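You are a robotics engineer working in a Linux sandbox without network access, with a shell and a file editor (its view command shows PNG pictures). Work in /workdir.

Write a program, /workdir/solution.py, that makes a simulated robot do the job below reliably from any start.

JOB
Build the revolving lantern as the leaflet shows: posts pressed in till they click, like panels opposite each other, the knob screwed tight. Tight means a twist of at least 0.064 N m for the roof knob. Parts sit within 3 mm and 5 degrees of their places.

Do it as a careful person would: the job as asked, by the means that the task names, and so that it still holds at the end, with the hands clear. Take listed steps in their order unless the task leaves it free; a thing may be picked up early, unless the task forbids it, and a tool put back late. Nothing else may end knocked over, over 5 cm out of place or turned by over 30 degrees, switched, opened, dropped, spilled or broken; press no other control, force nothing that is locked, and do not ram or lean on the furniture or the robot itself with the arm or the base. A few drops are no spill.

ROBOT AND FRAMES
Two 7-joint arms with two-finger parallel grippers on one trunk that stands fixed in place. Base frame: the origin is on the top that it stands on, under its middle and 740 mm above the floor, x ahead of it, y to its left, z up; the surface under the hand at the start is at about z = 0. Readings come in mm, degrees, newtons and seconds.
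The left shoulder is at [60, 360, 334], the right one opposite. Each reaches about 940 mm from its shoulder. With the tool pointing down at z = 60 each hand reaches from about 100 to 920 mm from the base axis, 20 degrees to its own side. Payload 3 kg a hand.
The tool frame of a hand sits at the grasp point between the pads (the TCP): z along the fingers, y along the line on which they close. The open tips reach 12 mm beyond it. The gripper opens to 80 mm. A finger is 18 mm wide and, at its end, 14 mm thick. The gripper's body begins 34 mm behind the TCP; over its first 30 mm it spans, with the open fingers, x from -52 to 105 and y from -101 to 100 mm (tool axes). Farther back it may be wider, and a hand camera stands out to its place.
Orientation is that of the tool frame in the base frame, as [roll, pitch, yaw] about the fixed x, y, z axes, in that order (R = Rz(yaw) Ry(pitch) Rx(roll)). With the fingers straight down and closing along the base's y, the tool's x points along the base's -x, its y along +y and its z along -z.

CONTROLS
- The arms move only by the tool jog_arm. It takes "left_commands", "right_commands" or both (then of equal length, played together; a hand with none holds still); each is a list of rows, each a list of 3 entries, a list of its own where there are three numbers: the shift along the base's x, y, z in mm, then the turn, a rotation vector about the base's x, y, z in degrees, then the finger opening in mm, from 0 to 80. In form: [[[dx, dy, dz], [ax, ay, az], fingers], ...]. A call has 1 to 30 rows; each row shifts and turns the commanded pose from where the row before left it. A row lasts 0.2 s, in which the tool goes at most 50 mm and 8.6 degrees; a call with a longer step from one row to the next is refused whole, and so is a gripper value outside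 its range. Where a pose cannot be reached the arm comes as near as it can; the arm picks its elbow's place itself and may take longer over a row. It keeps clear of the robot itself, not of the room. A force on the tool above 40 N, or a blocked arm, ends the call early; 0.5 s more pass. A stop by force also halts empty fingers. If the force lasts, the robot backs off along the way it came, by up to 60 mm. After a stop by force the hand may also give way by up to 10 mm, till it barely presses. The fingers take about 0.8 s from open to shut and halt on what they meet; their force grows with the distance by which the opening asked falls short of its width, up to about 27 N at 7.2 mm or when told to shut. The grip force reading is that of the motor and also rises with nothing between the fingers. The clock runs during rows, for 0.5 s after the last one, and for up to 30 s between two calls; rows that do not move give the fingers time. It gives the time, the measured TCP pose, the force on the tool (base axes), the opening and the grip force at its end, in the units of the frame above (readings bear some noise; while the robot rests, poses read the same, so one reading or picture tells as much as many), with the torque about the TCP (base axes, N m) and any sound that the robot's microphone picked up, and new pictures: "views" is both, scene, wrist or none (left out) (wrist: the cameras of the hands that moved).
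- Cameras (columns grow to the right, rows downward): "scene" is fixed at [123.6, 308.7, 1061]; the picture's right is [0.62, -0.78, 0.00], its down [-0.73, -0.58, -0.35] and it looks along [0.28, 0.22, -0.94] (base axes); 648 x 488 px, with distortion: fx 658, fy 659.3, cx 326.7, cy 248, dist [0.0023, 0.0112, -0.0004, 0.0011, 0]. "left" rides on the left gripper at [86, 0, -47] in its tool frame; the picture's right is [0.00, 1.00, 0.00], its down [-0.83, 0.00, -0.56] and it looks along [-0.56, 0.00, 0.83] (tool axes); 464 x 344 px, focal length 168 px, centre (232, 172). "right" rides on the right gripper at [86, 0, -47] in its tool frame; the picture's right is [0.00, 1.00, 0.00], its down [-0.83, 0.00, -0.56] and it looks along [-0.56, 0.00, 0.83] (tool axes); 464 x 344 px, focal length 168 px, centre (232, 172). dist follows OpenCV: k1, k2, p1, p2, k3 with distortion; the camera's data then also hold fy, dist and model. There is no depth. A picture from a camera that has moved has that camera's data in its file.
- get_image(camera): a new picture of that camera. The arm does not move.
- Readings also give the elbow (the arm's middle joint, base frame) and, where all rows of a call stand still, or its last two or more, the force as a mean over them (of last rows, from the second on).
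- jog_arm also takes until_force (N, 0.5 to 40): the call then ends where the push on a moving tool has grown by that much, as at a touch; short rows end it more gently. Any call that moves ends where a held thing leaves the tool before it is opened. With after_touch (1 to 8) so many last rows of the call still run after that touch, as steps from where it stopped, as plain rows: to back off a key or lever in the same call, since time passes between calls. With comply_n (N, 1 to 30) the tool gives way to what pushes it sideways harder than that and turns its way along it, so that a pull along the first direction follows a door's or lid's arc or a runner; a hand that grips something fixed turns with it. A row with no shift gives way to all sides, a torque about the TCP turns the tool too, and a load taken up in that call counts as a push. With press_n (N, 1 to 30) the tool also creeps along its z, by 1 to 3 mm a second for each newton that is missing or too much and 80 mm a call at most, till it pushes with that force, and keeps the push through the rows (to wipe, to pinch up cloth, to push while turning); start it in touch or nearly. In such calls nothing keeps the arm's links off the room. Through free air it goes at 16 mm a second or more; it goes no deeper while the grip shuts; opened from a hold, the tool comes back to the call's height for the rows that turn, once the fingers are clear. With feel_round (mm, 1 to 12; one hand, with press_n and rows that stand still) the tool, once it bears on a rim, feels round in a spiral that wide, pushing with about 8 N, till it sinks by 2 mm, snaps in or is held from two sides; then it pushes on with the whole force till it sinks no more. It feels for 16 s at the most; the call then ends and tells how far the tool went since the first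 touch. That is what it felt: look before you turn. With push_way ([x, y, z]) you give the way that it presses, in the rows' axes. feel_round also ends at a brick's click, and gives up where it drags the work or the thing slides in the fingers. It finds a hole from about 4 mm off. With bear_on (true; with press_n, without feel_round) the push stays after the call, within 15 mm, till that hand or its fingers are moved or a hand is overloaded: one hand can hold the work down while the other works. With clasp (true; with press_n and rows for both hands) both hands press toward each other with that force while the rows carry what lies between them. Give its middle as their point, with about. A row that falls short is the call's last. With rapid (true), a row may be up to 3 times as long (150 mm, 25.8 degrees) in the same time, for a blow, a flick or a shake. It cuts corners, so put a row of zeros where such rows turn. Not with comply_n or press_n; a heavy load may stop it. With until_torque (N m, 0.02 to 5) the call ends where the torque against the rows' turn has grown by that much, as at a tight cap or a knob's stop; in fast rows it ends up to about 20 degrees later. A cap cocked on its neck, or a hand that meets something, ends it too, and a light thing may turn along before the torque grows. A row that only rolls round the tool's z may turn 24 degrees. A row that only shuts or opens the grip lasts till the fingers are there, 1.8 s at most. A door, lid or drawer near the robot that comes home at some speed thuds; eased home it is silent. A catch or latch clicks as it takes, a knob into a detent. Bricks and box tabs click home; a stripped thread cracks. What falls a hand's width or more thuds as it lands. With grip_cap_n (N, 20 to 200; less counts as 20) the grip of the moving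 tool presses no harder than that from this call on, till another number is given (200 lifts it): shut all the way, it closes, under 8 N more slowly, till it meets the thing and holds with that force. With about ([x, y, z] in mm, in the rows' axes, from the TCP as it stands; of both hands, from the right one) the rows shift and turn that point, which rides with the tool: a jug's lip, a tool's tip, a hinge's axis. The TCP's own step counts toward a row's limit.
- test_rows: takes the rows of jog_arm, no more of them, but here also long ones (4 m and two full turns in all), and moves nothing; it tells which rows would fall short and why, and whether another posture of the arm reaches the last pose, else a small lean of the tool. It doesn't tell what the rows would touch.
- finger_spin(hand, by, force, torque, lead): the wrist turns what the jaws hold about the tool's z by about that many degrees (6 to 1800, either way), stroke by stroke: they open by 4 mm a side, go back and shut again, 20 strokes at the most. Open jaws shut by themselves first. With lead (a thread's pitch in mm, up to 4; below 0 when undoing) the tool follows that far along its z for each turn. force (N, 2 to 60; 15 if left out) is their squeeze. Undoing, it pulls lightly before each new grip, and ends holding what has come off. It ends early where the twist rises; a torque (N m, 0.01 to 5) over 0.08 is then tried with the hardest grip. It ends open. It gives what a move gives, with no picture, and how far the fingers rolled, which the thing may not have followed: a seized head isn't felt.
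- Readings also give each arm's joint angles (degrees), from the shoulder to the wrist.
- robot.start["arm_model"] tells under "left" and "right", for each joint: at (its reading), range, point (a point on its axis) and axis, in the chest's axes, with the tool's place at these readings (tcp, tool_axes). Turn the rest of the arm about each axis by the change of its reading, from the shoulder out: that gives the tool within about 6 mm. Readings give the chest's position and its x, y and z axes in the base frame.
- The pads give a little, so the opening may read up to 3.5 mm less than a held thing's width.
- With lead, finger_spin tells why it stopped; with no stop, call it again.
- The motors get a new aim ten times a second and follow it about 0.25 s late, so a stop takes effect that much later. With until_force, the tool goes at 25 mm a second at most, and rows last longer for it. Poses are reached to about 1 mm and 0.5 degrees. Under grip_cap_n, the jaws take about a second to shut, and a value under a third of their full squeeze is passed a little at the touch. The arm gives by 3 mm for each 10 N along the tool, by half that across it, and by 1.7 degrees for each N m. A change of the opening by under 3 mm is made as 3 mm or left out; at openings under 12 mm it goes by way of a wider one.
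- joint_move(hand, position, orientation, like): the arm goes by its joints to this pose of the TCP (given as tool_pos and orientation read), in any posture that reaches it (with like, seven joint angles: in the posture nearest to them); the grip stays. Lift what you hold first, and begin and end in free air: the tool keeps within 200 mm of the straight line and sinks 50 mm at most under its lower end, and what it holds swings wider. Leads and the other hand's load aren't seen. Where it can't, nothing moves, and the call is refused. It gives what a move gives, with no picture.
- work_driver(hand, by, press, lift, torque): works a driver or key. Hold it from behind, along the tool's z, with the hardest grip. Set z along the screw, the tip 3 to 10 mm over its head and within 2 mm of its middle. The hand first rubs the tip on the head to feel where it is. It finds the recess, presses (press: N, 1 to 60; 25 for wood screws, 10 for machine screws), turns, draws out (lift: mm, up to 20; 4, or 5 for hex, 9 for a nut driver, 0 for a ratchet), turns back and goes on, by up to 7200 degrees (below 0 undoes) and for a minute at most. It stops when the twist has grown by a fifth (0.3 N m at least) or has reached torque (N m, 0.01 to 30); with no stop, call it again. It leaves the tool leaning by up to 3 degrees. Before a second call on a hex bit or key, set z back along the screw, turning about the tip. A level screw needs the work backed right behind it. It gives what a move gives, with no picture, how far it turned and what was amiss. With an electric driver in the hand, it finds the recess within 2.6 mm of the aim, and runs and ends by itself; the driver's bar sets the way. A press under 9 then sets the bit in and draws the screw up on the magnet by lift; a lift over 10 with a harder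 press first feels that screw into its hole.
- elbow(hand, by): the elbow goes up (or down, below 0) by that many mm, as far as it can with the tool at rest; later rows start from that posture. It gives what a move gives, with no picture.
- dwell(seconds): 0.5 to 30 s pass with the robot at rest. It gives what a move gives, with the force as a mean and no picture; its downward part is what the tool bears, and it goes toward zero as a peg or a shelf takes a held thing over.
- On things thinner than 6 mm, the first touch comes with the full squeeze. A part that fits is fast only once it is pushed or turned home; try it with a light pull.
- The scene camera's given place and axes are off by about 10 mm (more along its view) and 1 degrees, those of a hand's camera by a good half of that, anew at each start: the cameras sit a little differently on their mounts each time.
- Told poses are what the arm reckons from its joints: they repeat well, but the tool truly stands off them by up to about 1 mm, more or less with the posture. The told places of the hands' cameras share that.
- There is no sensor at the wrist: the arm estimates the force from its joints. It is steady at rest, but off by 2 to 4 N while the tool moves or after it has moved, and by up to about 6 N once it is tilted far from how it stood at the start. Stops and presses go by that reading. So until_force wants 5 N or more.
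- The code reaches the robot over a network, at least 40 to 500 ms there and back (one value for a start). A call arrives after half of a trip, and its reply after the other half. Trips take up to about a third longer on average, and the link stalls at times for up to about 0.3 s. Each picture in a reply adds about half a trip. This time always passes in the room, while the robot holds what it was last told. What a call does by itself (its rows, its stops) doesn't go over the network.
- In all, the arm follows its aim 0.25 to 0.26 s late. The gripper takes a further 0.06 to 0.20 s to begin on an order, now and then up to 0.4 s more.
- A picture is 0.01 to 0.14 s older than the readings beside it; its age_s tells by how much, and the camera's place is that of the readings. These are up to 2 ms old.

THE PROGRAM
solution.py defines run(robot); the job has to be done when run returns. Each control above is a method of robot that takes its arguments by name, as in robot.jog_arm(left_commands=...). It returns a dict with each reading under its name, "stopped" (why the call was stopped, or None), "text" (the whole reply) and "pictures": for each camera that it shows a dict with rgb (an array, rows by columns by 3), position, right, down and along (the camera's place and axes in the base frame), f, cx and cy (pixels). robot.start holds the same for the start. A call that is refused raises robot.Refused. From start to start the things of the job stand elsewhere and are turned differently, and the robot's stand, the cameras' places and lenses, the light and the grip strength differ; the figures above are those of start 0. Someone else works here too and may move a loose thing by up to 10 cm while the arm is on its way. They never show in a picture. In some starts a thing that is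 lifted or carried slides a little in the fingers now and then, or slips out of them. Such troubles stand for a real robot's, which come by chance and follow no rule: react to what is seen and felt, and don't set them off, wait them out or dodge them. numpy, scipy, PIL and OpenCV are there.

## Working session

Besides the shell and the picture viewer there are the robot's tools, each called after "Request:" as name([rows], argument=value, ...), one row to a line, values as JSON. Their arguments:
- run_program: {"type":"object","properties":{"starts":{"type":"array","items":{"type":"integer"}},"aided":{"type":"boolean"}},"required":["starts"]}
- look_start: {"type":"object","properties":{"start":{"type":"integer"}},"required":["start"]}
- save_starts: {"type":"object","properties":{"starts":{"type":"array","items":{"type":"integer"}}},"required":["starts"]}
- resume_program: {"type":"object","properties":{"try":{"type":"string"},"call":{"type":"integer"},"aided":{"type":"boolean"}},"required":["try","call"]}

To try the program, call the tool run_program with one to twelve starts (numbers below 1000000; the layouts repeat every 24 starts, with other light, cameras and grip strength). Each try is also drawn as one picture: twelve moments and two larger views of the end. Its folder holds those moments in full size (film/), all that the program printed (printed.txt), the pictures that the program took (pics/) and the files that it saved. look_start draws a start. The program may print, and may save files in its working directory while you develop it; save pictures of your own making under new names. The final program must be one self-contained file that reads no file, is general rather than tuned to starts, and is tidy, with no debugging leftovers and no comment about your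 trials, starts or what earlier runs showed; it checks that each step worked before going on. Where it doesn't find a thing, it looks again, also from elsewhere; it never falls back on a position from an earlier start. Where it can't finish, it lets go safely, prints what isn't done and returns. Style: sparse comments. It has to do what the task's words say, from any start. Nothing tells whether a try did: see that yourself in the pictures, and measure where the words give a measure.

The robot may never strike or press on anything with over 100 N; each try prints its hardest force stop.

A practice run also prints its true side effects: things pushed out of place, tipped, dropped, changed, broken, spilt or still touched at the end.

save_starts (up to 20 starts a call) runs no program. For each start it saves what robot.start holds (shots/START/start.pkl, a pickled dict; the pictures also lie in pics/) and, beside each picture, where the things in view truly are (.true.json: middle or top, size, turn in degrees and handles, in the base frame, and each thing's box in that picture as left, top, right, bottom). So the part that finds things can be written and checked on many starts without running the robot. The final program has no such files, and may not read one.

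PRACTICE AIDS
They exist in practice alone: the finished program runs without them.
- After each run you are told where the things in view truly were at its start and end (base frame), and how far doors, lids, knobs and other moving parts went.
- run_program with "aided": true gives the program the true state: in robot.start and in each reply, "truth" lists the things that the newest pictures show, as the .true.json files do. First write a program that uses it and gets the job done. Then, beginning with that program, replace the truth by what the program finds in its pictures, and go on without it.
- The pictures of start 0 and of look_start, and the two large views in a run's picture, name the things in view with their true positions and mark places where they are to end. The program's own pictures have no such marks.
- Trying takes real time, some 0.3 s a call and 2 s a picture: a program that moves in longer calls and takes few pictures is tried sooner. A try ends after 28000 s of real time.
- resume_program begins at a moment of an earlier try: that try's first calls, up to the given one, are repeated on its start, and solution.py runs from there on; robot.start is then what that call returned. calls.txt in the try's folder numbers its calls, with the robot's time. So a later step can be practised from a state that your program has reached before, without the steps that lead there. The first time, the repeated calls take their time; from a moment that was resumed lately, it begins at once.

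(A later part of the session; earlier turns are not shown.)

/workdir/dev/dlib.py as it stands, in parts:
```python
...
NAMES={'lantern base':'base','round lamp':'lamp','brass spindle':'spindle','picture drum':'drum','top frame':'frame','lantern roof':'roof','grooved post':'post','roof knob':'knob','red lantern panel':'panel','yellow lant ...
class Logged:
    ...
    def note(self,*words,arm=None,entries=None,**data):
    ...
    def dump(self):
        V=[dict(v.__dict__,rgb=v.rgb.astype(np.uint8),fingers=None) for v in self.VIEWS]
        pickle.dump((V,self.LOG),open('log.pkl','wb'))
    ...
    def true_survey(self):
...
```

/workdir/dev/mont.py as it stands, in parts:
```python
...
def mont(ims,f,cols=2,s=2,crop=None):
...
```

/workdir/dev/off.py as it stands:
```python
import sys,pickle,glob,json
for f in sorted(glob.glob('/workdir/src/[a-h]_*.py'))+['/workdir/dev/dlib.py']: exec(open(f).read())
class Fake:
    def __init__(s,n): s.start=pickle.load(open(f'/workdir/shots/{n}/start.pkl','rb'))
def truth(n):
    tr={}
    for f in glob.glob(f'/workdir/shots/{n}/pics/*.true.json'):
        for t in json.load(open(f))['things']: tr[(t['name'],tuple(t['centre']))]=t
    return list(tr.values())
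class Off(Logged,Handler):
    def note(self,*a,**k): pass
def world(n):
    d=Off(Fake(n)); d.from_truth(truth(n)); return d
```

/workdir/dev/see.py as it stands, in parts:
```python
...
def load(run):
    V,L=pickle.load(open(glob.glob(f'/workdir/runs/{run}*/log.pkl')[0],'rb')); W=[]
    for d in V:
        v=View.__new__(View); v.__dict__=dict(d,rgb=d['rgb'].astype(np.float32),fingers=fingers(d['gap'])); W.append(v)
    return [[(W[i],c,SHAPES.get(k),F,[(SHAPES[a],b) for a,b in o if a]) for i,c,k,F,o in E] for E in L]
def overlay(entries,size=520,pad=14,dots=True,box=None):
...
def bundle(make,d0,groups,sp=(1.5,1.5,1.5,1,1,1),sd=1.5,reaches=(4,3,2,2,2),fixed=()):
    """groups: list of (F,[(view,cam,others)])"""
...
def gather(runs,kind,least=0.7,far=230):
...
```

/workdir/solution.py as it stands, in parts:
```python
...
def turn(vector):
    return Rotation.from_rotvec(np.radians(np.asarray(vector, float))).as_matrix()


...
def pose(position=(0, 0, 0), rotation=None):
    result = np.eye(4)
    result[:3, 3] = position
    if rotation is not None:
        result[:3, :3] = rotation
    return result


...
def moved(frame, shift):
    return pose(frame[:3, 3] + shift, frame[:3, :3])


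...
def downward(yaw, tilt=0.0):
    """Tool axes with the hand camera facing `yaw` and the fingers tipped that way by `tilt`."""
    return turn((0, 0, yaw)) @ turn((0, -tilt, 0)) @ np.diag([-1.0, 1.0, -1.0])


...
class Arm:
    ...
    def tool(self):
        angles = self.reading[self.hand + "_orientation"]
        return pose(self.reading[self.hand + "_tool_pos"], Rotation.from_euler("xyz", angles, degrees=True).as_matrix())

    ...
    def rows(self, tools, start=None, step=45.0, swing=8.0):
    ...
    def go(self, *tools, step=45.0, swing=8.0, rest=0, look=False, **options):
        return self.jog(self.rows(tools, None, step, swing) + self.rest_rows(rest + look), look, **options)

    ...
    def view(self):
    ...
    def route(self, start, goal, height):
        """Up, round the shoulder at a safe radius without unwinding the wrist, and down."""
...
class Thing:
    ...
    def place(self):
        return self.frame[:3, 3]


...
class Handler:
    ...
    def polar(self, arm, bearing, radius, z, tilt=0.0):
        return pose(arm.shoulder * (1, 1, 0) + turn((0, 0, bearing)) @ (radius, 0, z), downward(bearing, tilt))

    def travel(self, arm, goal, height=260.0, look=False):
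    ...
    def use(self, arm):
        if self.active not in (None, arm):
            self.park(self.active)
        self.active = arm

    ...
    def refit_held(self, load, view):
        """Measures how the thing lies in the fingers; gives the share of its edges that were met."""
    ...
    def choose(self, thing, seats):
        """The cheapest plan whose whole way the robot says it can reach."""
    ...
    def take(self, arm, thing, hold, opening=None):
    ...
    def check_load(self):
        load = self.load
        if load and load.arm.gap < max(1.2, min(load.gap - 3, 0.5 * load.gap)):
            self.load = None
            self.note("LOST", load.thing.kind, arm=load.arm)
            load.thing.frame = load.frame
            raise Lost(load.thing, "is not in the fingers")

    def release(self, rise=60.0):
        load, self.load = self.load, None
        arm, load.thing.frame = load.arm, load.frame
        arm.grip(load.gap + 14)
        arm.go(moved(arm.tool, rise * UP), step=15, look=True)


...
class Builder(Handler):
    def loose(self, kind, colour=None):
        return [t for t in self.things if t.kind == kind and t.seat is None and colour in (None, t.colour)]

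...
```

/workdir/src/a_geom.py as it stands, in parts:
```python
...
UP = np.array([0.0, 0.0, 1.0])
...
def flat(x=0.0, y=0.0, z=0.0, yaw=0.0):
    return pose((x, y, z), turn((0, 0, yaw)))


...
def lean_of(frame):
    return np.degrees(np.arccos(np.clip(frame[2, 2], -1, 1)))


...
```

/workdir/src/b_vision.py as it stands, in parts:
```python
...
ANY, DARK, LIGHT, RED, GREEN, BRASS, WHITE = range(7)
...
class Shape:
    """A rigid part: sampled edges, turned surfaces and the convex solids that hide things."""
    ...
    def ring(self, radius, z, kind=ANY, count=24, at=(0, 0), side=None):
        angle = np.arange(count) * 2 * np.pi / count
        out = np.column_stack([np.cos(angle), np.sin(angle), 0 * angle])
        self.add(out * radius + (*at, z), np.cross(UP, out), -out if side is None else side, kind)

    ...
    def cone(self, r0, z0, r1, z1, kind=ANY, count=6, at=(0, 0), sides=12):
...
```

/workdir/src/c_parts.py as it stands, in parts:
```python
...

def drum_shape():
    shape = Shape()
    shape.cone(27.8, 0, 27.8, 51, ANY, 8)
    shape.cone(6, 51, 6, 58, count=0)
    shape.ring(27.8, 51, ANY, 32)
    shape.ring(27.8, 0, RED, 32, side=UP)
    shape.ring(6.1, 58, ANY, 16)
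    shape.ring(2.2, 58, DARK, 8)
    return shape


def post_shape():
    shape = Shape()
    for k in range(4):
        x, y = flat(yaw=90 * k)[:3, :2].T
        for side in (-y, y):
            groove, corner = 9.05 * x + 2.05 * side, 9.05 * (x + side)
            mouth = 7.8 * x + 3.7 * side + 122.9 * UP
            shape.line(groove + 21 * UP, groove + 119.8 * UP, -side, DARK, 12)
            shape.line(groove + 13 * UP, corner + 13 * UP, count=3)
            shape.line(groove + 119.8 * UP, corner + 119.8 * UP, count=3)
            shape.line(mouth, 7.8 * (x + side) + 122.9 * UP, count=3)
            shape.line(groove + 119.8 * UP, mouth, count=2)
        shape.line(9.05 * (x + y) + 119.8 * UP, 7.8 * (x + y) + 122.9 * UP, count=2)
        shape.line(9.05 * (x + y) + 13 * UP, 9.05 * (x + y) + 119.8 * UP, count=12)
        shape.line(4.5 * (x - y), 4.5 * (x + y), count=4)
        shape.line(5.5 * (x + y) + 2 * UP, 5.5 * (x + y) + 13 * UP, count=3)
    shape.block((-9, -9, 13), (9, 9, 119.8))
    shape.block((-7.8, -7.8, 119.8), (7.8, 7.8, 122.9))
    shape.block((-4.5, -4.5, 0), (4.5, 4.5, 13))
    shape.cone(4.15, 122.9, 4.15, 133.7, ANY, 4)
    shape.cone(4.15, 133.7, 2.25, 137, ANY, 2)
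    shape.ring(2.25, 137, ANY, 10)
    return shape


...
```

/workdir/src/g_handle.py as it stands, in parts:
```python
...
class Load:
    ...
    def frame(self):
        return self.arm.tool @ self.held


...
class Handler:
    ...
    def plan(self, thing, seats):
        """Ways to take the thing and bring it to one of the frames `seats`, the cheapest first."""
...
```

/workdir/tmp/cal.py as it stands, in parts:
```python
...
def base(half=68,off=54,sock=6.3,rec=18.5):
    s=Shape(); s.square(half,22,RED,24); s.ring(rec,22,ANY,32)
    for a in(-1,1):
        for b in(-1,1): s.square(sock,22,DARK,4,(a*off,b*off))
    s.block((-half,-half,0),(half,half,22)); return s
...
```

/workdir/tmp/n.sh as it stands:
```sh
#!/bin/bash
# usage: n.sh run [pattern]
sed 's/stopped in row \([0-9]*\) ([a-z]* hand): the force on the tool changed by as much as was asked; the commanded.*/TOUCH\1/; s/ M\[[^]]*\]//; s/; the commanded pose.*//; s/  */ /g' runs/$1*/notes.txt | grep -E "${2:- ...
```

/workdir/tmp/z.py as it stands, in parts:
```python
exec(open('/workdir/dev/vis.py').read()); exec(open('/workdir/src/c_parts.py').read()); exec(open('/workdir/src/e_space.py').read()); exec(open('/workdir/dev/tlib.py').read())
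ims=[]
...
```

View /workdir/runs/012_start23/film.png

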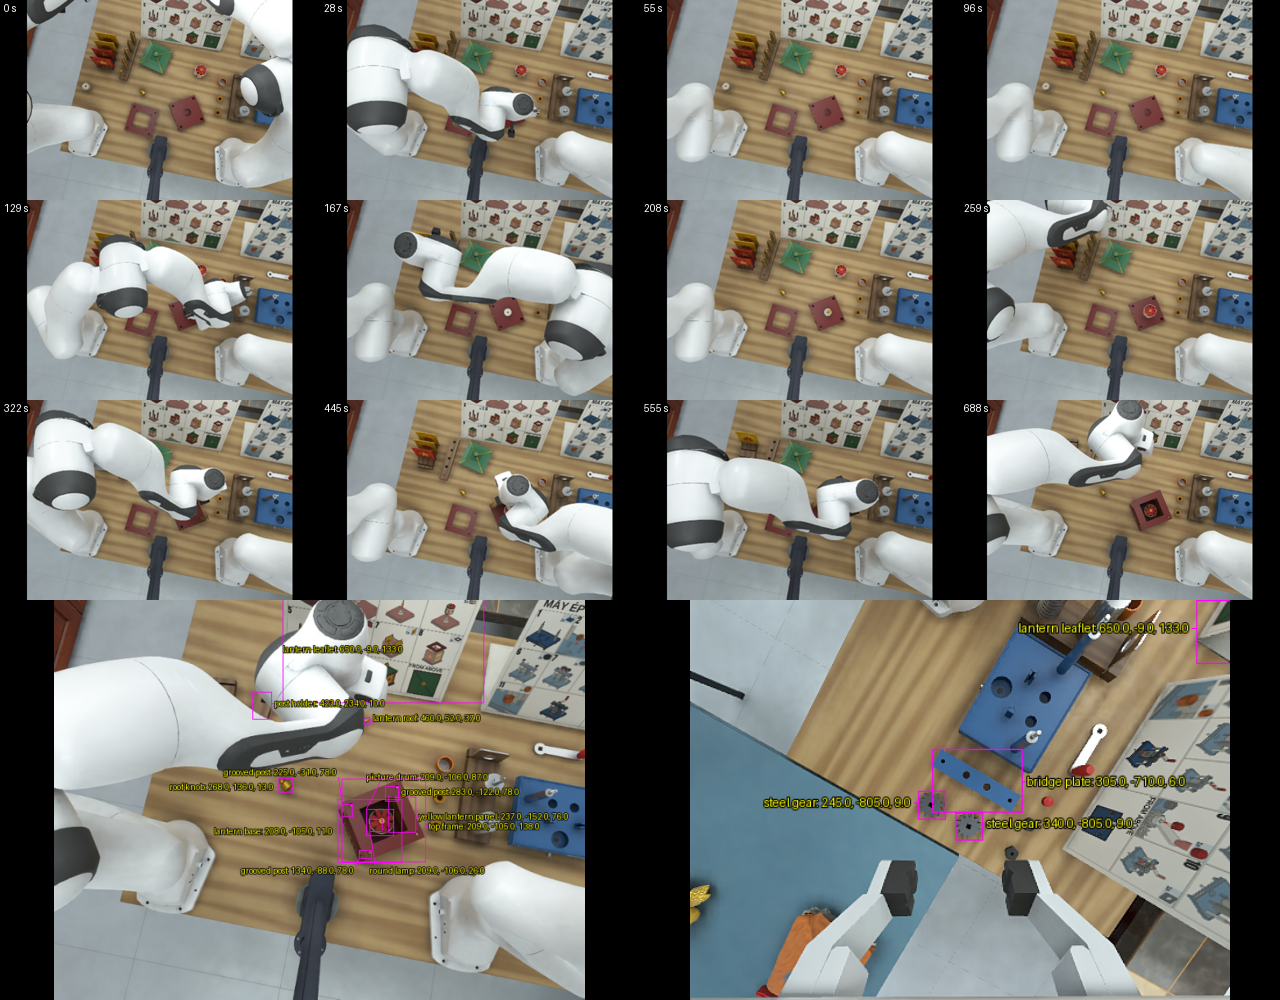

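```bash
cd /workdir; tmp/n.sh 010 | awk '/== frame/{n++} n>=1' | grep -v "^#" | head -24; python3 dev/see.py 012_start6 123r,124r,124,39 4 440
```

```text
== frame left 0.00 tilt 0.00 0
down l t621 [293.9 91.9 13.9] F[-1. 0.5 0. ] gap 48.0/0 
shut l t623 [293.8 91.9 13.9] F[-1.8 0.5 4.9] gap 27.5/25 
lifted l t624 [294.1 91.5 39.5] F[-2.2 -0.4 -1. ] gap 27.5/25 
off [ 0.59 -0.01 75.19] [-0.45 -0.28 0.07] l t628 [ 210.9 -135.8 219.7] F[-1.8 -0.5 -0.5] gap 0.0/19 
off [-0.32 -0.25 28.67] [-0.45 0.16 -0.04] l t630 [ 211.1 -136. 171.4] F[-1.5 -0.8 -0.8] gap 0.0/19 
off [-0.24 0.05 19.76] [0.37 0.35 0.03] l t632 [ 211. -136. 163.6] F[-1.5 0.1 -0.5] gap 0.0/19 
in 128.80 l t634 [ 211.1 -136.6 142.1] F[-1.3 0.6 1.4] gap 0.0/19 
rest 128.90 l t635 [ 211.1 -136.5 142.2] F[-1.2 0.5 1. ] gap 0.0/19 
press 128.61 l t637 [ 211.2 -136.7 142. ] F[-0.8 0.8 7.4] gap 0.0/20 
rest 128.61 l t638 [ 211.2 -136.7 142. ] F[-0.9 1.1 7.5] gap 0.0/20 
 truth lantern base [226.0, -84.0, 11.0] 165.00 0 [0.0, 22.0]
== roof left 0.00 tilt 0.00 0
down l t655 [451.1 79. 57.2] F[-2. -0.9 -0.4] gap 43.0/0 
shut l t656 [451.1 78.9 57.2] F[-2.4 -0.9 0.9] gap 21.4/25 
lifted l t658 [451.1 78.7 82.5] F[-2.2 -0.3 -1.6] gap 21.4/25 
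off [-1.33 0.09 75.26] [-0.06 -0.03 -0.38] l t663 [225.6 -84.1 264.2] F[-0.8 0.4 0.3] gap 21.4/25 
off [ 0.13 0.28 26.91] [-0.08 -0.12 -0.46] l t666 [224.4 -83.9 215.9] F[-1.3 0.2 0. ] gap 21.4/25 
off [ 0.54 -0.21 20.14] [-0.08 -0.1 0.17] l t667 [224.3 -83.1 208.9] F[-0.1 -1.1 0. ] gap 21.4/25 
in 133.58 l t669 [224.8 -83.6 190.8] F[-1.7 -1.4 1.5] gap 21.4/25 TOUCH6
rest 133.58 l t670 [224.8 -83.6 190.8] F[-1.5 -1.2 1.5] gap 21.4/25 
press 132.49 l t673 [225. -83.9 189.7] F[-1.4 -0.8 6.7] gap 21.4/25 
rest 132.49 l t674 [225. -83.9 189.7] F[-1.5 -0.8 6.4] gap 21.4/24 
 truth lantern base [226.0, -84.0, 11.0] 165.00 0 [0.0, 22.0]
```

View /workdir/tmp/a.png

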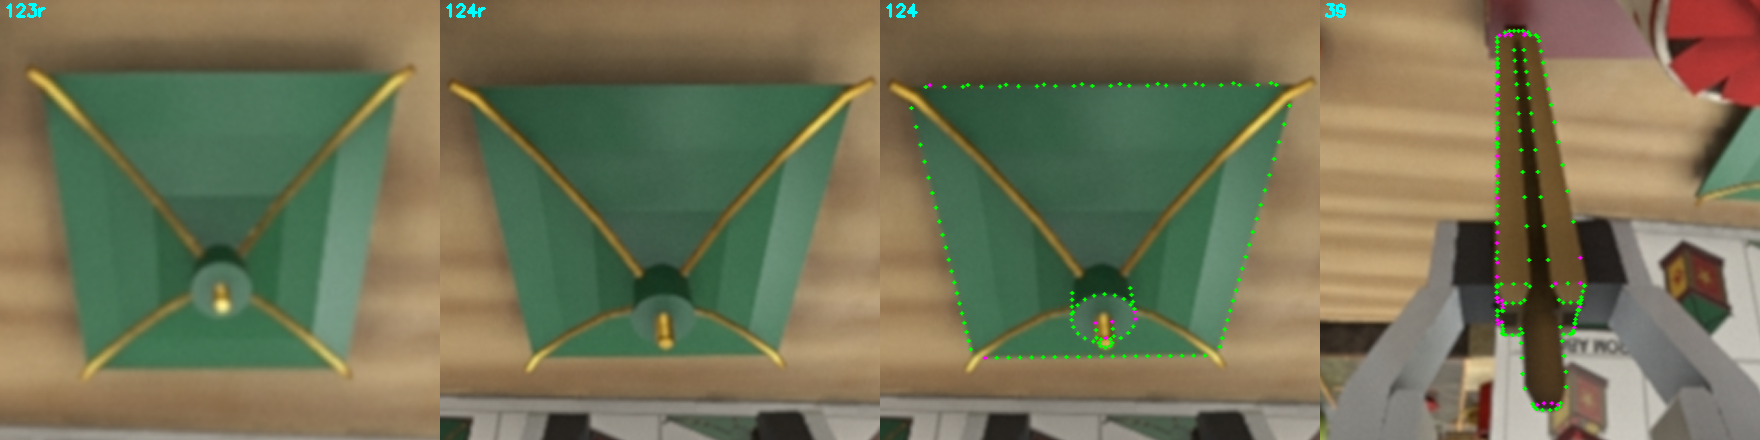

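```bash
cd /workdir; python3 dev/see.py 012_start6 32,36,40,40r 4 460; tmp/n.sh 012_start6 | head -52 | grep "lantern\|==\|seat\|lens"
```

```text
#0 lens left [ 1.04 1.07 -11.82 0.42 0.06 0. 0.6 -0.18 0.67] 0.98
#1 lens right [-7.86 -1.31 3.21 -0.35 0.18 0.51 -1.45 0.47 -0.49] 0.94
== lamp left 5.71 tilt 43.00 0
#6 lantern [ 1.31 -0.19 0.05 -0. 0. 0.5 ] 0.99 [0.11 0.09 0.2 ]
#8 lantern [ 0.21 0.05 -0. 0. -0. -0.03] 0.96 [0.1 0.1 0.18]
#10 lantern [-0.23 -0.03 0.02 0. 0. 0.02] 0.98 [0.09 0.09 0.16]
 truth lantern base [306.0, -74.0, 11.0] -85.00 0 [0.0, 22.0]
#11 lantern [-0.03 0.01 0.09 -0.01 0. -0.04] 0.94 [0.08 0.08 0.19]
seat [-0.3 0.77 1.82] [-0.05 0.19 -0.04]
== spindle right 1.05 tilt 0.00 0
#16 lantern [-1.31 0. -0.07 0.01 0. -0.49] 0.89 [0.11 0.11 0.28]
#18 lantern [ 0.32 -0.2 -0.33 0.01 0. 0.14] 0.89 [0.09 0.1 0.19]
#20 lantern [-0.19 0.21 0.27 0.01 0.01 0. ] 0.91 [0.09 0.1 0.18]
 truth lantern base [306.0, -74.0, 11.0] -85.00 0 [0.0, 22.0]
#21 lantern [ 0.1 -0.13 -0.74 0.03 -0.04 -0.07] 0.80 [0.1 0.1 0.22]
seat [ 2.51 -0.15 -1.4 ] [-0.52 -0.07 -0.09]
== drum right 0.25 tilt 0.00 0
```

View /workdir/tmp/a.png

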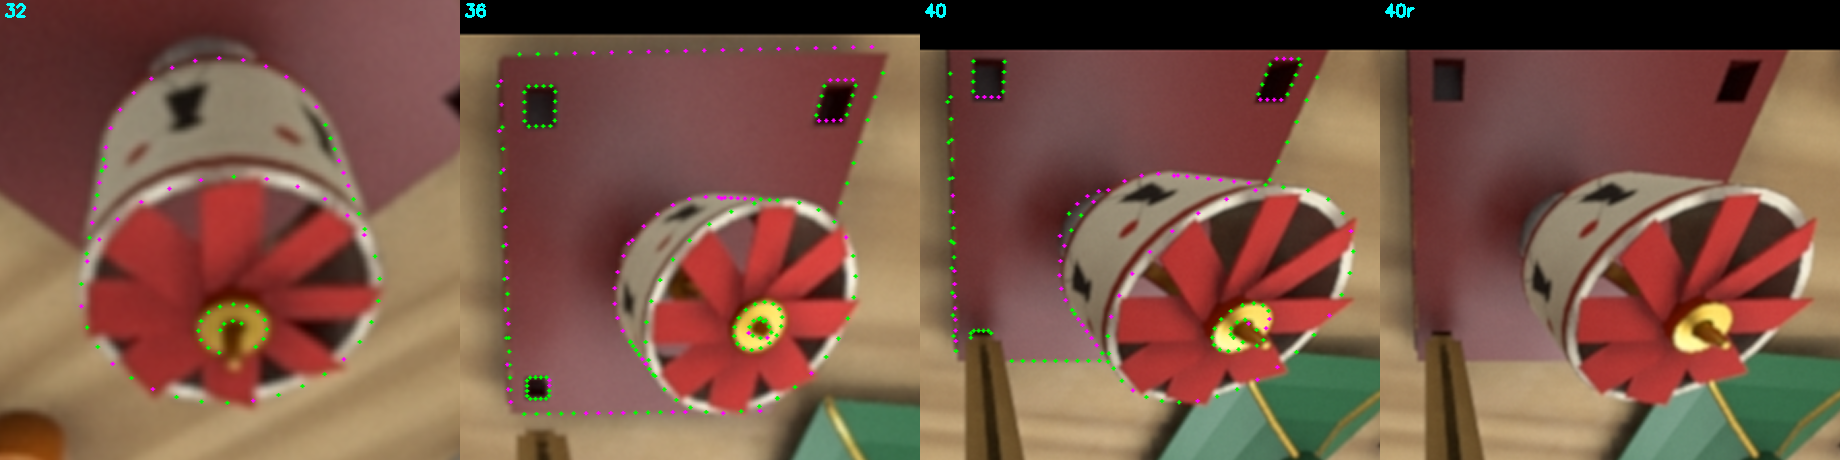

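```bash
cd /workdir; cat > tmp/fd.py <<'E'
__name__='m'; exec(open('/workdir/dev/see.py').read())
def drum(r=27.8,rb=27.8,h=51,b=0,hr=6.1,hz=58,ri=26,ho=2.2):
    shape = Shape()
    shape.cone(r, b, r, h, ANY, 8); shape.cone(6, 51, 6, 58, count=0)
    shape.ring(r, h, LIGHT, 32); shape.ring(ri, h, DARK, 24); shape.ring(rb, b, ANY, 32, side=UP); shape.ring(hr, hz, ANY, 16); shape.ring(ho, hz, DARK, 8)
    return shape
G=[g for g in gather(['010','012_start6','012_start23'],'drum',0.5) if g[0][2,3]<5 or g[0][2,3]>100]; print(len(G))
E=bundle(drum,dict(r=27.8,rb=27.8,h=51,b=0,hr=6.1,hz=58,ri=26,ho=2.2),G,sp=(1,1,.3,.3,.3,1),fixed=('hz',))
mont([(str(i),overlay([E[i]],430,6)) for i in np.linspace(0,len(E)-1,4).astype(int)],'/workdir/tmp/a.png',4,1)
E
python3 tmp/fd.py; cat > tmp/p2.py <<'E'
exec(open('/workdir/dev/off.py').read())
for n in map(int,sys.argv[1:]):
    d=world(n); t=[t for t in d.things if t.kind=='lamp'][0]
    P=d.plan(t,[d.base.frame@flat(z=14)]); print(n,t.place,[(p[1].hand[0],round(p[0],1),round(180-lean_of(p[2]))) for p in P[::2]][:24])
E
python3 tmp/p2.py 20 3 13; tmp/n.sh 012_start20 "no |==" 130 | head -30
```

```text
11
share 0.74 r=28.11(0.06) rb=27.99(0.11) h=49.70(0.04) b=0.46(0.25) hr=6.05(0.04) ri=25.45(0.06) ho=2.08(0.05) mean pose [ 0.13  0.14 -0.03  0.16 -0.28 -0.  ]
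20 [236. 405.   0.] [('r', np.float64(2.7), 12), ('r', np.float64(5.8), 0), ('r', np.float64(10.5), 0), ('r', np.float64(11.0), 12), ('l', np.float64(13.2), 24), ('r', np.float64(14.2), 24), ('l', np.float64(87.2), 24), ('r', np.float64(93.0), 24)]
3 [162. 435.   0.] [('l', np.float64(91.2), 50), ('l', np.float64(95.0), 50)]
13 [ 31. 231.   0.] [('l', np.float64(7.1), 43), ('l', np.float64(7.2), 43), ('l', np.float64(90.5), 50), ('l', np.float64(92.9), 50), ('r', np.float64(93.2), 50), ('r', np.float64(176.4), 50)]
 no right 2.53 12.00 right hand would fall short: row 7, 8, 9, 10 (row 7: the arm would meet the other arm; short by 55.0 mm and 1
 no right 2.53 12.00 right hand would fall short: row 7, 8, 9, 10 (row 7: the arm would meet the other arm; short by 55.0 mm and 1
 no right 5.59 0.00 right hand would fall short: row 7, 8, 9 (row 7: the arm would meet the other arm; short by 65.0 mm and 20.0 d
 no right 5.59 0.00 right hand would fall short: row 7, 8, 9, 10 (row 7: the arm would meet the other arm; short by 65.0 mm and 20
 no right 10.31 0.00 right hand would fall short: row 4, 5, 6 (row 4: the arm would meet the other arm; short by 87.0 mm and 6.0 d
 no right 10.31 0.00 right hand would fall short: row 4, 5, 6 (row 4: the arm would meet the other arm; short by 87.0 mm and 6.0 d
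 no right 10.85 12.00 right hand would fall short: row 7, 8, 9 (row 7: the arm would meet the other arm; short by 45.0 mm and 14.0
 no right 10.85 12.00 right hand would fall short: row 7, 8, 9 (row 7: the arm would meet the other arm; short by 45.0 mm and 14.0
 no left 13.25 24.00 left hand would fall short: row 8, 9, 10 (row 8: the arm would meet the robot's body; short by 5.0 mm and 1.0
 no left 13.25 24.00 left hand would fall short: row 8, 9, 10 (row 8: the arm would meet the robot's body; short by 5.0 mm and 1.0
 no right 14.01 24.00 right hand would fall short: row 7, 8, 9, 10, 11, 12, 13 (row 7: the arm would meet the other arm; short by 
 no right 14.01 24.00 right hand would fall short: row 7, 8, 9, 10, 11, 12, 13 (row 7: the arm would meet the other arm; short by 
 raise Failed("no way to bring the %s to its place" % thing.kind)
<run_path>.Failed: no way to bring the lamp to its place
```

View /workdir/tmp/a.png

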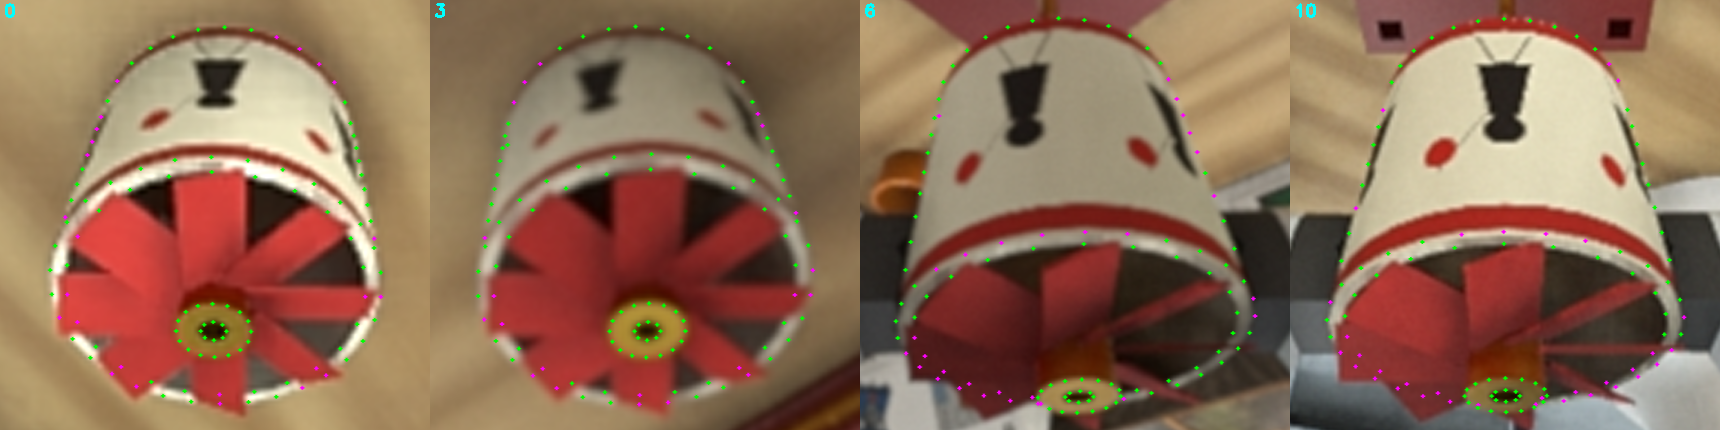

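```bash
cd /workdir; python3 - <<'E'
s=open('src/c_parts.py').read()
a=s.index('def drum_shape'); b=s.index('def post_shape')
s=s[:a]+'''def drum_shape():
    shape = Shape()
    shape.cone(28, 0.2, 28, 49.8, ANY, 8)
    shape.cone(21, 50, 21, 55, count=0)
    shape.cone(6, 55, 6, 58, count=0)
    shape.ring(28, 49.8, LIGHT, 32)
    shape.ring(28, 0.2, ANY, 32, side=UP)
    shape.ring(6.05, 58, ANY, 16)
    shape.ring(2.1, 58, DARK, 8)
    return shape


'''+s[b:]
open('src/c_parts.py','w').write(s)
E
cat > dev/e10.py <<'E'
class Dev(Logged,Builder):
    def table(self,arm,bearings,tilts,dyaws,rs,out,tag):
        L=self.arms[0]
        for b,tilt,dy,z in itertools.product(bearings,tilts,dyaws,(24,110,190,270)):
            P=lambda r: pose(L.shoulder*(1,1,0)+turn((0,0,b))@(r,0,z),downward(b+dy,tilt))
            T=arm.route(arm.tool,P(340),0)
            try: t=self.robot.test_rows(**{arm.hand+'_commands':arm.rows(T+[P(r) for r in rs],None,2000,170)})['text']
            except self.robot.Refused as e: t='REF '+str(e)
            out.append((tag,b,tilt,dy,z,len(arm.rows(T,None,2000,170)),rs,t))
    def main(self):
        self.true_survey(); L,R=self.arms; out=[]
        if abs(self.base.place[0]-306)<5:
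            R.opening=L.opening=56.; self.travel(R,pose((380,200,300),downward(60)),300)
            self.table(R,(-40,15),(0,-20,-40),(0,-45,45,90,135,180,-90),list(range(300,129,-10)),out,'R')
            self.use(L); self.travel(L,self.polar(L,0,400,300),300)
            self.table(L,(20,),(0,-12,-24,-34,-43,-50,-57),(0,-25,25,-50,50,-80,80),list(range(280,99,-10)),out,'L')
            pickle.dump(out,open('reach.pkl','wb'))
        for kind in ('roof','frame'):
            thing=self.loose(kind)[0]; home=thing.frame.copy()
            for step in (45,15,45,15,45):
                try:
                    arm,hold,_,_=self.choose(thing,[thing.frame]); load=self.take(arm,thing,hold); low=arm.tool.copy()
                    arm.go(moved(low,150*UP),step=step,look=True); self.note('up',step,arm=arm); self.check_load(); self.refit_held(load,arm.view())
                    arm.go(moved(low,(-40,0,150)),moved(low,(0,0,150)),step=step,look=True); self.note('side',arm=arm); self.check_load(); self.refit_held(load,arm.view())
                    arm.go(low,step=20); arm.go(moved(low,-27*UP),step=5,until_force=6); self.release()
                except Lost as e:
                    self.note(str(e)); arm.opening=40.; arm.go(arm.tool,rest=3,look=True)
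                    for t in arm.reading['truth']:
                        if NAMES.get(t['name'])==kind: self.note(t['centre'],t['tilt']); thing.frame=flat(*t['centre'][:2],0,t['yaw'])
def run(robot):
    d=Dev(robot)
    try: d.main()
    except Exception: d.note(traceback.format_exc()[-600:])
    d.dump()
E
cat src/[a-h]_*.py dev/dlib.py dev/e10.py > solution.py; python3 -c "import solution"
```

```text
(no output)
```

Request:
run_program(starts=[6,23], aided=true)

```text
start 6: the program ran to its end; ended at 579 s after 558 calls; force stops 0; side effects: none; picture: runs/013_start6/film.png
truly, at the start (base frame, mm): lantern base middle [306.0, -74.0, 11.0], turned -85.0 degrees; red lantern panel middle [462.0, 373.0, 59.0], turned -86.0 degrees; yellow lantern panel middle [542.0, 378.0, 59.0], turned -86.0 degrees; red lantern panel middle [502.0, 376.0, 59.0], turned -86.0 degrees; yellow lantern panel middle [582.0, 381.0, 59.0], turned -86.0 degrees; round lamp middle [257.0, 339.0, 12.0], turned -40.0 degrees; brass spindle middle [248.0, 265.0, 56.0], turned -97.0 degrees; picture drum middle [472.0, -116.0, 29.0], turned 94.0 degrees; top frame middle [189.0, 113.0, 6.0], turned -110.0 degrees; lantern roof middle [426.0, 95.0, 36.0], turned -90.0 degrees; grooved post middle [427.0, 244.0, 75.0], turned -97.0 degrees; grooved post middle [382.0, 249.0, 75.0], turned -97.0 degrees; grooved post middle [338.0, 254.0, 75.0], turned -97.0 degrees; grooved post middle [293.0, 259.0, 75.0], turned -97.0 degrees; roof knob middle [281.0, 429.0, 13.0], turned -29.0 degrees; lantern leaflet middle [643.0, 93.0, 133.0], turned -93.0 degrees
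truly, at the end (base frame, mm): lantern base middle [306.0, -74.0, 11.0], turned -85.0 degrees; red lantern panel middle [462.0, 373.0, 59.0], turned -86.0 degrees; yellow lantern panel middle [542.0, 378.0, 59.0], turned -86.0 degrees; red lantern panel middle [502.0, 376.0, 59.0], turned -86.0 degrees; yellow lantern panel middle [582.0, 381.0, 59.0], turned -86.0 degrees; round lamp middle [257.0, 339.0, 12.0], turned -40.0 degrees; brass spindle middle [248.0, 265.0, 56.0], turned -97.0 degrees; picture drum middle [472.0, -116.0, 29.0], turned 94.0 degrees; top frame middle [187.0, 112.0, 6.0], turned -110.0 degrees; lantern roof middle [452.0, 101.0, 36.0], turned -70.0 degrees; grooved post middle [427.0, 244.0, 75.0], turned -97.0 degrees; grooved post middle [382.0, 249.0, 75.0], turned -97.0 degrees; grooved post middle [338.0, 254.0, 75.0], turned -97.0 degrees; grooved post middle [293.0, 259.0, 75.0], turned -97.0 degrees; roof knob middle [281.0, 429.0, 13.0], turned -29.0 degrees; post holder middle [338.0, 254.0, 10.0], turned 83.0 degrees

start 23: the program ran to its end; ended at 368 s after 185 calls; force stops 1, the hardest at 40 N; side effects: none; picture: runs/013_start23/film.png
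truly, at the start (base frame, mm): lantern base middle [207.0, -102.0, 11.0], turned -148.0 degrees; red lantern panel middle [366.0, 345.0, 59.0], turned -88.0 degrees; yellow lantern panel middle [446.0, 348.0, 59.0], turned -88.0 degrees; red lantern panel middle [406.0, 347.0, 59.0], turned -88.0 degrees; yellow lantern panel middle [486.0, 349.0, 59.0], turned -88.0 degrees; round lamp middle [240.0, 413.0, 12.0], turned 122.0 degrees; brass spindle middle [333.0, 242.0, 56.0], turned -95.0 degrees; picture drum middle [422.0, -131.0, 29.0], turned 30.0 degrees; top frame middle [128.0, 109.0, 6.0], turned 174.0 degrees; lantern roof middle [456.0, 100.0, 36.0], turned 76.0 degrees; grooved post middle [513.0, 225.0, 75.0], turned -95.0 degrees; grooved post middle [468.0, 230.0, 75.0], turned -95.0 degrees; grooved post middle [423.0, 234.0, 75.0], turned -95.0 degrees; grooved post middle [378.0, 238.0, 75.0], turned -95.0 degrees; roof knob middle [268.0, 136.0, 13.0], turned 53.0 degrees; lantern leaflet middle [650.0, -7.0, 133.0], turned -89.0 degrees
truly, at the end (base frame, mm): lantern base middle [207.0, -102.0, 11.0], turned -148.0 degrees; red lantern panel middle [366.0, 345.0, 59.0], turned -88.0 degrees; yellow lantern panel middle [446.0, 348.0, 59.0], turned -88.0 degrees; red lantern panel middle [406.0, 347.0, 59.0], turned -88.0 degrees; yellow lantern panel middle [486.0, 349.0, 59.0], turned -88.0 degrees; round lamp middle [240.0, 413.0, 12.0], turned 122.0 degrees; brass spindle middle [333.0, 242.0, 56.0], turned -95.0 degrees; picture drum middle [422.0, -131.0, 29.0], turned 30.0 degrees; top frame middle [126.0, 109.0, 6.0], turned 175.0 degrees; lantern roof middle [447.0, 98.0, 36.0], turned 94.0 degrees; grooved post middle [513.0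, 225.0, 75.0], turned -95.0 degrees; grooved post middle [468.0, 230.0, 75.0], turned -95.0 degrees; grooved post middle [423.0, 234.0, 75.0], turned -95.0 degrees; grooved post middle [378.0, 238.0, 75.0], turned -95.0 degrees; roof knob middle [268.0, 136.0, 13.0], turned 53.0 degrees; post holder middle [423.0, 234.0, 10.0], turned 85.0 degrees
```

```bash
cd /workdir; for r in 013_start6 013_start23; do tmp/n.sh $r "^up|^side|LOST|held|^shut|^\[" 120 | sed 's/F\[[^]]*\]//' | awk '{printf "%s ; ", $0} /^side|^\[/{print ""}' | cut -c1-330; echo; done; cat > tmp/rt.py <<'E'
import pickle,re,collections
O=pickle.load(open('/workdir/runs/013_start6/reach.pkl','rb')); T=collections.defaultdict(list)
for tag,b,tilt,dy,z,n,rs,t in O:
    if 'every row' in t: v='ok'
    elif t.startswith('REF'): v='REF'
    else:
        rows=[int(x) for x in re.search(r'row ([\d, ]+)',t).group(1).replace(',',' ').split()]
        bad=[r-n-1 for r in rows if r>n]
        v=('%d'%(rs[min(bad)]+10) if bad else 'ok')+('*' if min(rows)<=n else '')+('' if 'meet' in t else 'j')
    T[(tag,b,tilt)].append((dy,v))
for k,v in T.items():
    d=collections.defaultdict(list)
    for dy,x in v: d[dy].append(x)
    print(k,'  '.join('%d:%s'%(dy,'/'.join(x)) for dy,x in sorted(d.items())))
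print(O[-1][-1][:500])
E
python3 tmp/rt.py
```

```text
shut l t285 [426.1 94.9 56.5]  gap 21.2/41  ; up 45 l t289 [426.5 94.3 231.7]  gap 0.0/30 heard: thud | stopped in row 5 (left hand): the held thing  ; LOST roof l t289 [426.5 94.3 231.7]  gap 0.0/30 heard: thud | stopped in row 5 (left hand): the held th ; [455.0, 102.0, 36.0] 0 ; 
shut r t323 [453.5 101.8 56.7]  gap 21.2/41  ; up 15 r t328 [452.9 101.2 231.8]  gap 21.2/41  ; #7 held roof [ 0.5 0.17 -0.32 -0.02 0.08 0.03] 0.73 [0. 0. 0.] ; side r t330 [454.7 102.2 232.7]  gap 21.2/41  ; 
#8 held roof [ 0.44 0.21 -0.31 0.05 0.19 -0. ] 0.74 [0. 0. 0.] ; shut r t354 [452.8 100.8 57.6]  gap 21.2/41  ; up 45 r t358 [452.4 100.8 232.6]  gap 21.2/41  ; #11 held roof [ 0.63 0.25 -0.44 -0.15 -0.31 -0.18] 0.71 [-0. 0. 0.] ; side r t359 [452.9 101.1 233.1]  gap 21.2/41  ; 
#12 held roof [ 0.62 0.12 -0.45 -0.06 -0.3 -0.14] 0.75 [-0. 0. 0.] ; shut r t383 [452.4 100.2 57. ]  gap 21.2/41  ; up 15 r t388 [452.3 100.4 231.7]  gap 21.2/41  ; #15 held roof [ 0.36 0.27 -0.15 0.08 -0.05 0.05] 0.78 [0. 0. 0.] ; side r t390 [452.4 100.5 232.1]  gap 21.2/41  ; 
#16 held roof [ 0.36 0.21 -0.11 0.04 -0.02 0.08] 0.75 [0. 0. 0.] ; shut r t414 [451.8 100.6 57.4]  gap 21.2/41  ; up 45 r t418 [451.7 100.2 232. ]  gap 21.2/41  ; #19 held roof [ 0.11 0.28 -0.21 0.21 -0.05 0.22] 0.76 [ 0. 0. -0.] ; side r t420 [452. 100.5 233.3]  gap 21.2/41  ; 
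#20 held roof [ 0.13 0.31 -0.17 0.24 -0.03 0.2 ] 0.75 [ 0. 0. -0.] ; shut r t444 [170.8 61.6 12.2]  gap 27.4/41  ; up 45 r t448 [170.2 61.2 186.9]  gap 27.4/41  ; #23 held frame [-0.06 0.11 -0.22 -0.04 -0.16 0.15] 0.88 [-0. -0. 0.] ; side r t449 [170.2 60.4 186.1]  gap 27.4/41  ; 
#24 held frame [-0.05 0.12 -0.16 -0.04 -0.13 0.14] 0.85 [-0. -0. 0.] ; shut r t474 [237.8 93.4 12.2]  gap 27.4/40  ; up 15 r t479 [238. 93.4 187.2]  gap 27.4/40  ; #27 held frame [-0.6 0.14 0.23 0.15 -0.26 -0.3 ] 0.85 [0. 0. 0.] ; side r t482 [236.8 92.3 187.2]  gap 27.4/41  ; 
#28 held frame [-0.6 0.16 0.29 0.15 -0.25 -0.33] 0.82 [0. 0. 0.] ; shut r t506 [168.1 61.4 12.1]  gap 27.4/41  ; up 45 r t510 [167.7 61.4 187.2]  gap 27.4/41  ; #31 held frame [-0.09 0.06 -0.28 -0.01 0.04 -0.02] 0.86 [-0. 0. 0.] ; side r t512 [169.3 61.5 186. ]  gap 27.4/42  ; 
#32 held frame [-0.07 0.01 -0.28 0.01 0.04 0.02] 0.86 [-0. 0. 0.] ; shut r t534 [168.7 61. 12.2]  gap 27.4/41  ; up 15 r t539 [168.3 61.3 186.6]  gap 27.4/42  ; #35 held frame [-0.03 0.04 -0.01 0.16 -0.13 0.01] 0.86 [-0. 0. -0.] ; side r t542 [168.2 61.1 187. ]  gap 27.4/41  ; 
#36 held frame [-0.07 0.03 -0.14 0.17 -0.21 0.01] 0.86 [-0. 0. -0.] ; shut r t564 [167.2 60.3 12.2]  gap 27.4/41  ; up 45 r t568 [167.5 59.9 187.7]  gap 27.4/41  ; #39 held frame [-0.35 0.04 -0.18 0.07 0.03 0.03] 0.86 [ 0. 0. -0.] ; side r t570 [166.7 61. 187.1]  gap 27.4/42  ; 
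#40 held frame [-0.33 0.04 -0.14 -0.01 0.06 0.08] 0.88 [ 0. 0. -0.] ; 

shut r t103 [455.2 99.5 55.8]  gap 21.3/36  ; up 45 r t106 [455.1 99.1 231.5]  gap 21.3/36  ; #5 held roof [-0.42 0.15 0.35 -0.01 -0.1 -0.26] 0.79 [ 0. 0. -0.] ; side r t107 [454.9 99.9 230.6]  gap 21.3/36  ; 
#6 held roof [-0.37 0.07 0.47 -0.04 -0.07 -0.18] 0.75 [ 0. 0. -0.] ; shut r t128 [455. 101. 56.6]  gap 21.3/36  ; up 15 r t133 [455.2 100.3 231.5]  gap 21.3/36  ; #9 held roof [-0.2 0.09 0.21 -0.25 0.01 -0.23] 0.82 [-0. 0. -0.] ; side r t135 [456.1 99.6 231.7]  gap 21.3/36  ; 
#10 held roof [-0.21 0.04 0.23 -0.2 0.05 -0.22] 0.84 [-0. 0. -0.] ; shut r t155 [455.9 100.1 57.3]  gap 21.1/36  ; up 45 r t159 [456. 99.8 232.5]  gap 21.1/36  ; #13 held roof [ 0.12 0. 0.21 -0.11 -0.07 -0.15] 0.82 [ 0. -0. -0.] ; side r t160 [454.8 99.9 231.6]  gap 21.1/36  ; 
#14 held roof [ 0.05 -0.07 0.14 -0.06 -0.07 -0.09] 0.82 [ 0. -0. -0.] ; shut r t181 [455.8 99.6 56.7]  gap 21.3/36  ; up 15 r t185 [455.8 99.6 232. ]  gap 21.3/36  ; #17 held roof [-0.2 0.09 -0.55 -0.06 -0.08 -0.17] 0.78 [ 0. 0. -0.] ; side r t187 [455.7 99.4 230.6]  gap 21.3/36  ; 
#18 held roof [-0.24 0.05 -0.59 -0.12 -0.09 -0.19] 0.74 [ 0. 0. -0.] ; shut r t208 [455.6 100.6 56.3]  gap 21.3/36  ; up 45 r t211 [455.8 100.3 189.8]  gap 0.0/28 stopped in row 3 (right hand): the held thing left the tool ; LOST roof r t211 [455.8 100.3 189.8]  gap 0.0/28 stopped in row 3 (right hand): the held thing left the t
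shut r t227 [122.4 56. 12.2]  gap 27.4/36  ; up 45 r t231 [122.3 54.9 186.8]  gap 27.4/36  ; #23 held frame [-0.81 0.09 0. 0.09 -0.17 -0.24] 0.89 [ 0. -0. 0.] ; side r t233 [122.5 55.3 186.5]  gap 27.4/36  ; 
#24 held frame [-0.79 0.17 0.06 0.07 -0.13 -0.27] 0.88 [ 0. -0. 0.] ; shut r t256 [ 72.8 113.1 13.7]  gap 27.4/36  ; up 15 r t260 [ 72.5 114.3 188.2]  gap 27.4/36  ; #27 held frame [ 1.23 0.12 -0.23 -0. 0.01 -0.43] 0.92 [0. 0. 0.] ; side r t264 [ 72.7 113.3 188.4]  gap 27.4/36  ; 
#28 held frame [ 1.18 0.12 -0.28 -0.02 -0.06 -0.42] 0.90 [0. 0. 0.] ; shut r t290 [121. 55.5 12.4]  gap 27.4/36  ; up 45 r t293 [120.3 55.6 187.3]  gap 27.4/36  ; #31 held frame [ 0.26 0.1 0.15 0.23 -0.01 0.12] 0.90 [ 0. -0. 0.] ; side r t296 [120.6 55.3 186.5]  gap 27.4/36  ; 
#32 held frame [ 0.24 0.14 0.14 0.17 -0.02 0.12] 0.90 [ 0. -0. 0.] ; shut r t318 [179.6 105.2 13.7]  gap 27.4/36  ; up 15 r t323 [179.6 104.8 189. ]  gap 27.4/36  ; #35 held frame [-0.24 0.08 -0.37 0.02 0.03 -0.22] 0.83 [-0. 0. 0.] ; side r t325 [180. 104.7 188.4]  gap 27.4/36  ; 
#36 held frame [-0.23 0.16 -0.4 -0.07 0.02 -0.25] 0.86 [-0. 0. 0.] ; shut r t354 [ 71.5 113.9 12.5]  gap 27.4/36  ; up 45 r t358 [ 71.6 113.9 187. ]  gap 27.4/36  ; #39 held frame [ 0.28 0.05 0.32 -0.18 -0.38 -0.22] 0.89 [0. 0. 0.] ; side r t360 [ 72. 113.3 187. ]  gap 27.4/36  ; 
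#40 held frame [ 0.26 0.08 0.27 -0.21 -0.41 -0.23] 0.88 [0. 0. 0.] ; 

('R', -40, 0) -90:210/210/170/180  -45:180/170/150/180  0:220/180/170/190  45:170/170/150/170  90:210/210/170/180  135:170/170/140/140  180:160/ok/ok/140
('R', -40, -20) -90:210/210/170/180  -45:160/150/ok/160  0:190/150/140/160  45:160/150/ok/160  90:210/210/170/190  135:200/200/180/160  180:200/210/190/170
('R', -40, -40) -90:210/210/170/170  -45:140/150/ok/ok  0:150/ok/ok/ok  45:140/150/ok/150  90:210/200/170/200  135:230/240/240/210  180:270/270/280/260
('R', 15, 0) -90:310*j/310*j/310*j/310*j  -45:310*j/310*j/310*j/310*j  0:310*j/310*j/310*j/310*j  45:310*j/310*j/310*j/310*j  90:310*j/310*j/310*j/310*j  135:310*j/310*j/310*j/310*j  180:310*j/310*j/310*j/310*j
('R', 15, -20) -90:310*j/200*j/210*j/240*j  -45:310*j/310*j/310*j/310*j  0:310*j/310*j/310*j/310*j  45:310*j/310*j/310*j/310*j  90:310*j/310*j/310*j/310*j  135:310*j/310*j/310*j/310*j  180:310*j/310*j/310*j/310*j
('R', 15, -40) -90:200*j/200/150/220  -45:310*j/310*j/310*j/310*j  0:310*j/310*j/310*j/310*j  45:310*j/310*j/310*j/310*j  90:310*j/310*j/310*j/310*j  135:310*j/310*j/310*j/310*j  180:310*j/310*/310*j/310*j
('L', 20, 0) -80:200/260j/250j/230  -50:180/260j/250j/210  -25:200/260j/250j/230  0:210/260j/250j/230  25:200/260j/250j/200j  50:180/260j/250j/220  80:200/260j/250j/220
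('L', 20, -12) -80:200/250j/260/200  -50:190j/240/230/200  -25:190j/220j/210j/190  0:190/220j/200j/180  25:190j/220j/200j/180  50:190j/230j/210j/180  80:200/250j/230j/190
('L', 20, -24) -80:200/260j/230/190  -50:170j/210/210/160  -25:170/180j/180/140  0:190/170j/160/140  25:170/170j/180/150  50:170j/190j/180/160  80:200j/230j/210j/180
('L', 20, -34) -80:200/230/200/180  -50:150/180/190/140  -25:150/150/150/110  0:150/130j/140/120  25:160j/130j/150/110  50:140/150j/170/140  80:190/210j/180j/170
('L', 20, -43) -80:190/200/170/170  -50:140/150/160j/110  -25:140/130/120/ok  0:140/120/120/ok  25:140/130/130/ok  50:130/140/150/110  80:190/190/170/160
('L', 20, -50) -80:190/190/170/160  -50:140/140j/130/ok  -25:130/130/ok/ok  0:130/120/ok/ok  25:130/130/110/ok  50:130/140/130/ok  80:180/180j/160/140
('L', 20, -57) -80:190/190/160/140  -50:140/140/120j/ok  -25:120/130/ok/ok  0:110/120/ok/ok  25:120/130/ok/ok  50:130/140/110/ok  80:180/180/150/140
left hand would fall short: row 19, 20, 21, 22 (row 19: the arm would meet the robot's body; short by 5.0 mm and 0.0 degrees; no clear posture reaches the last pose from here; it does with the tool turned by [-23.0, 8.0, -18.0] degrees about the base axes)
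```

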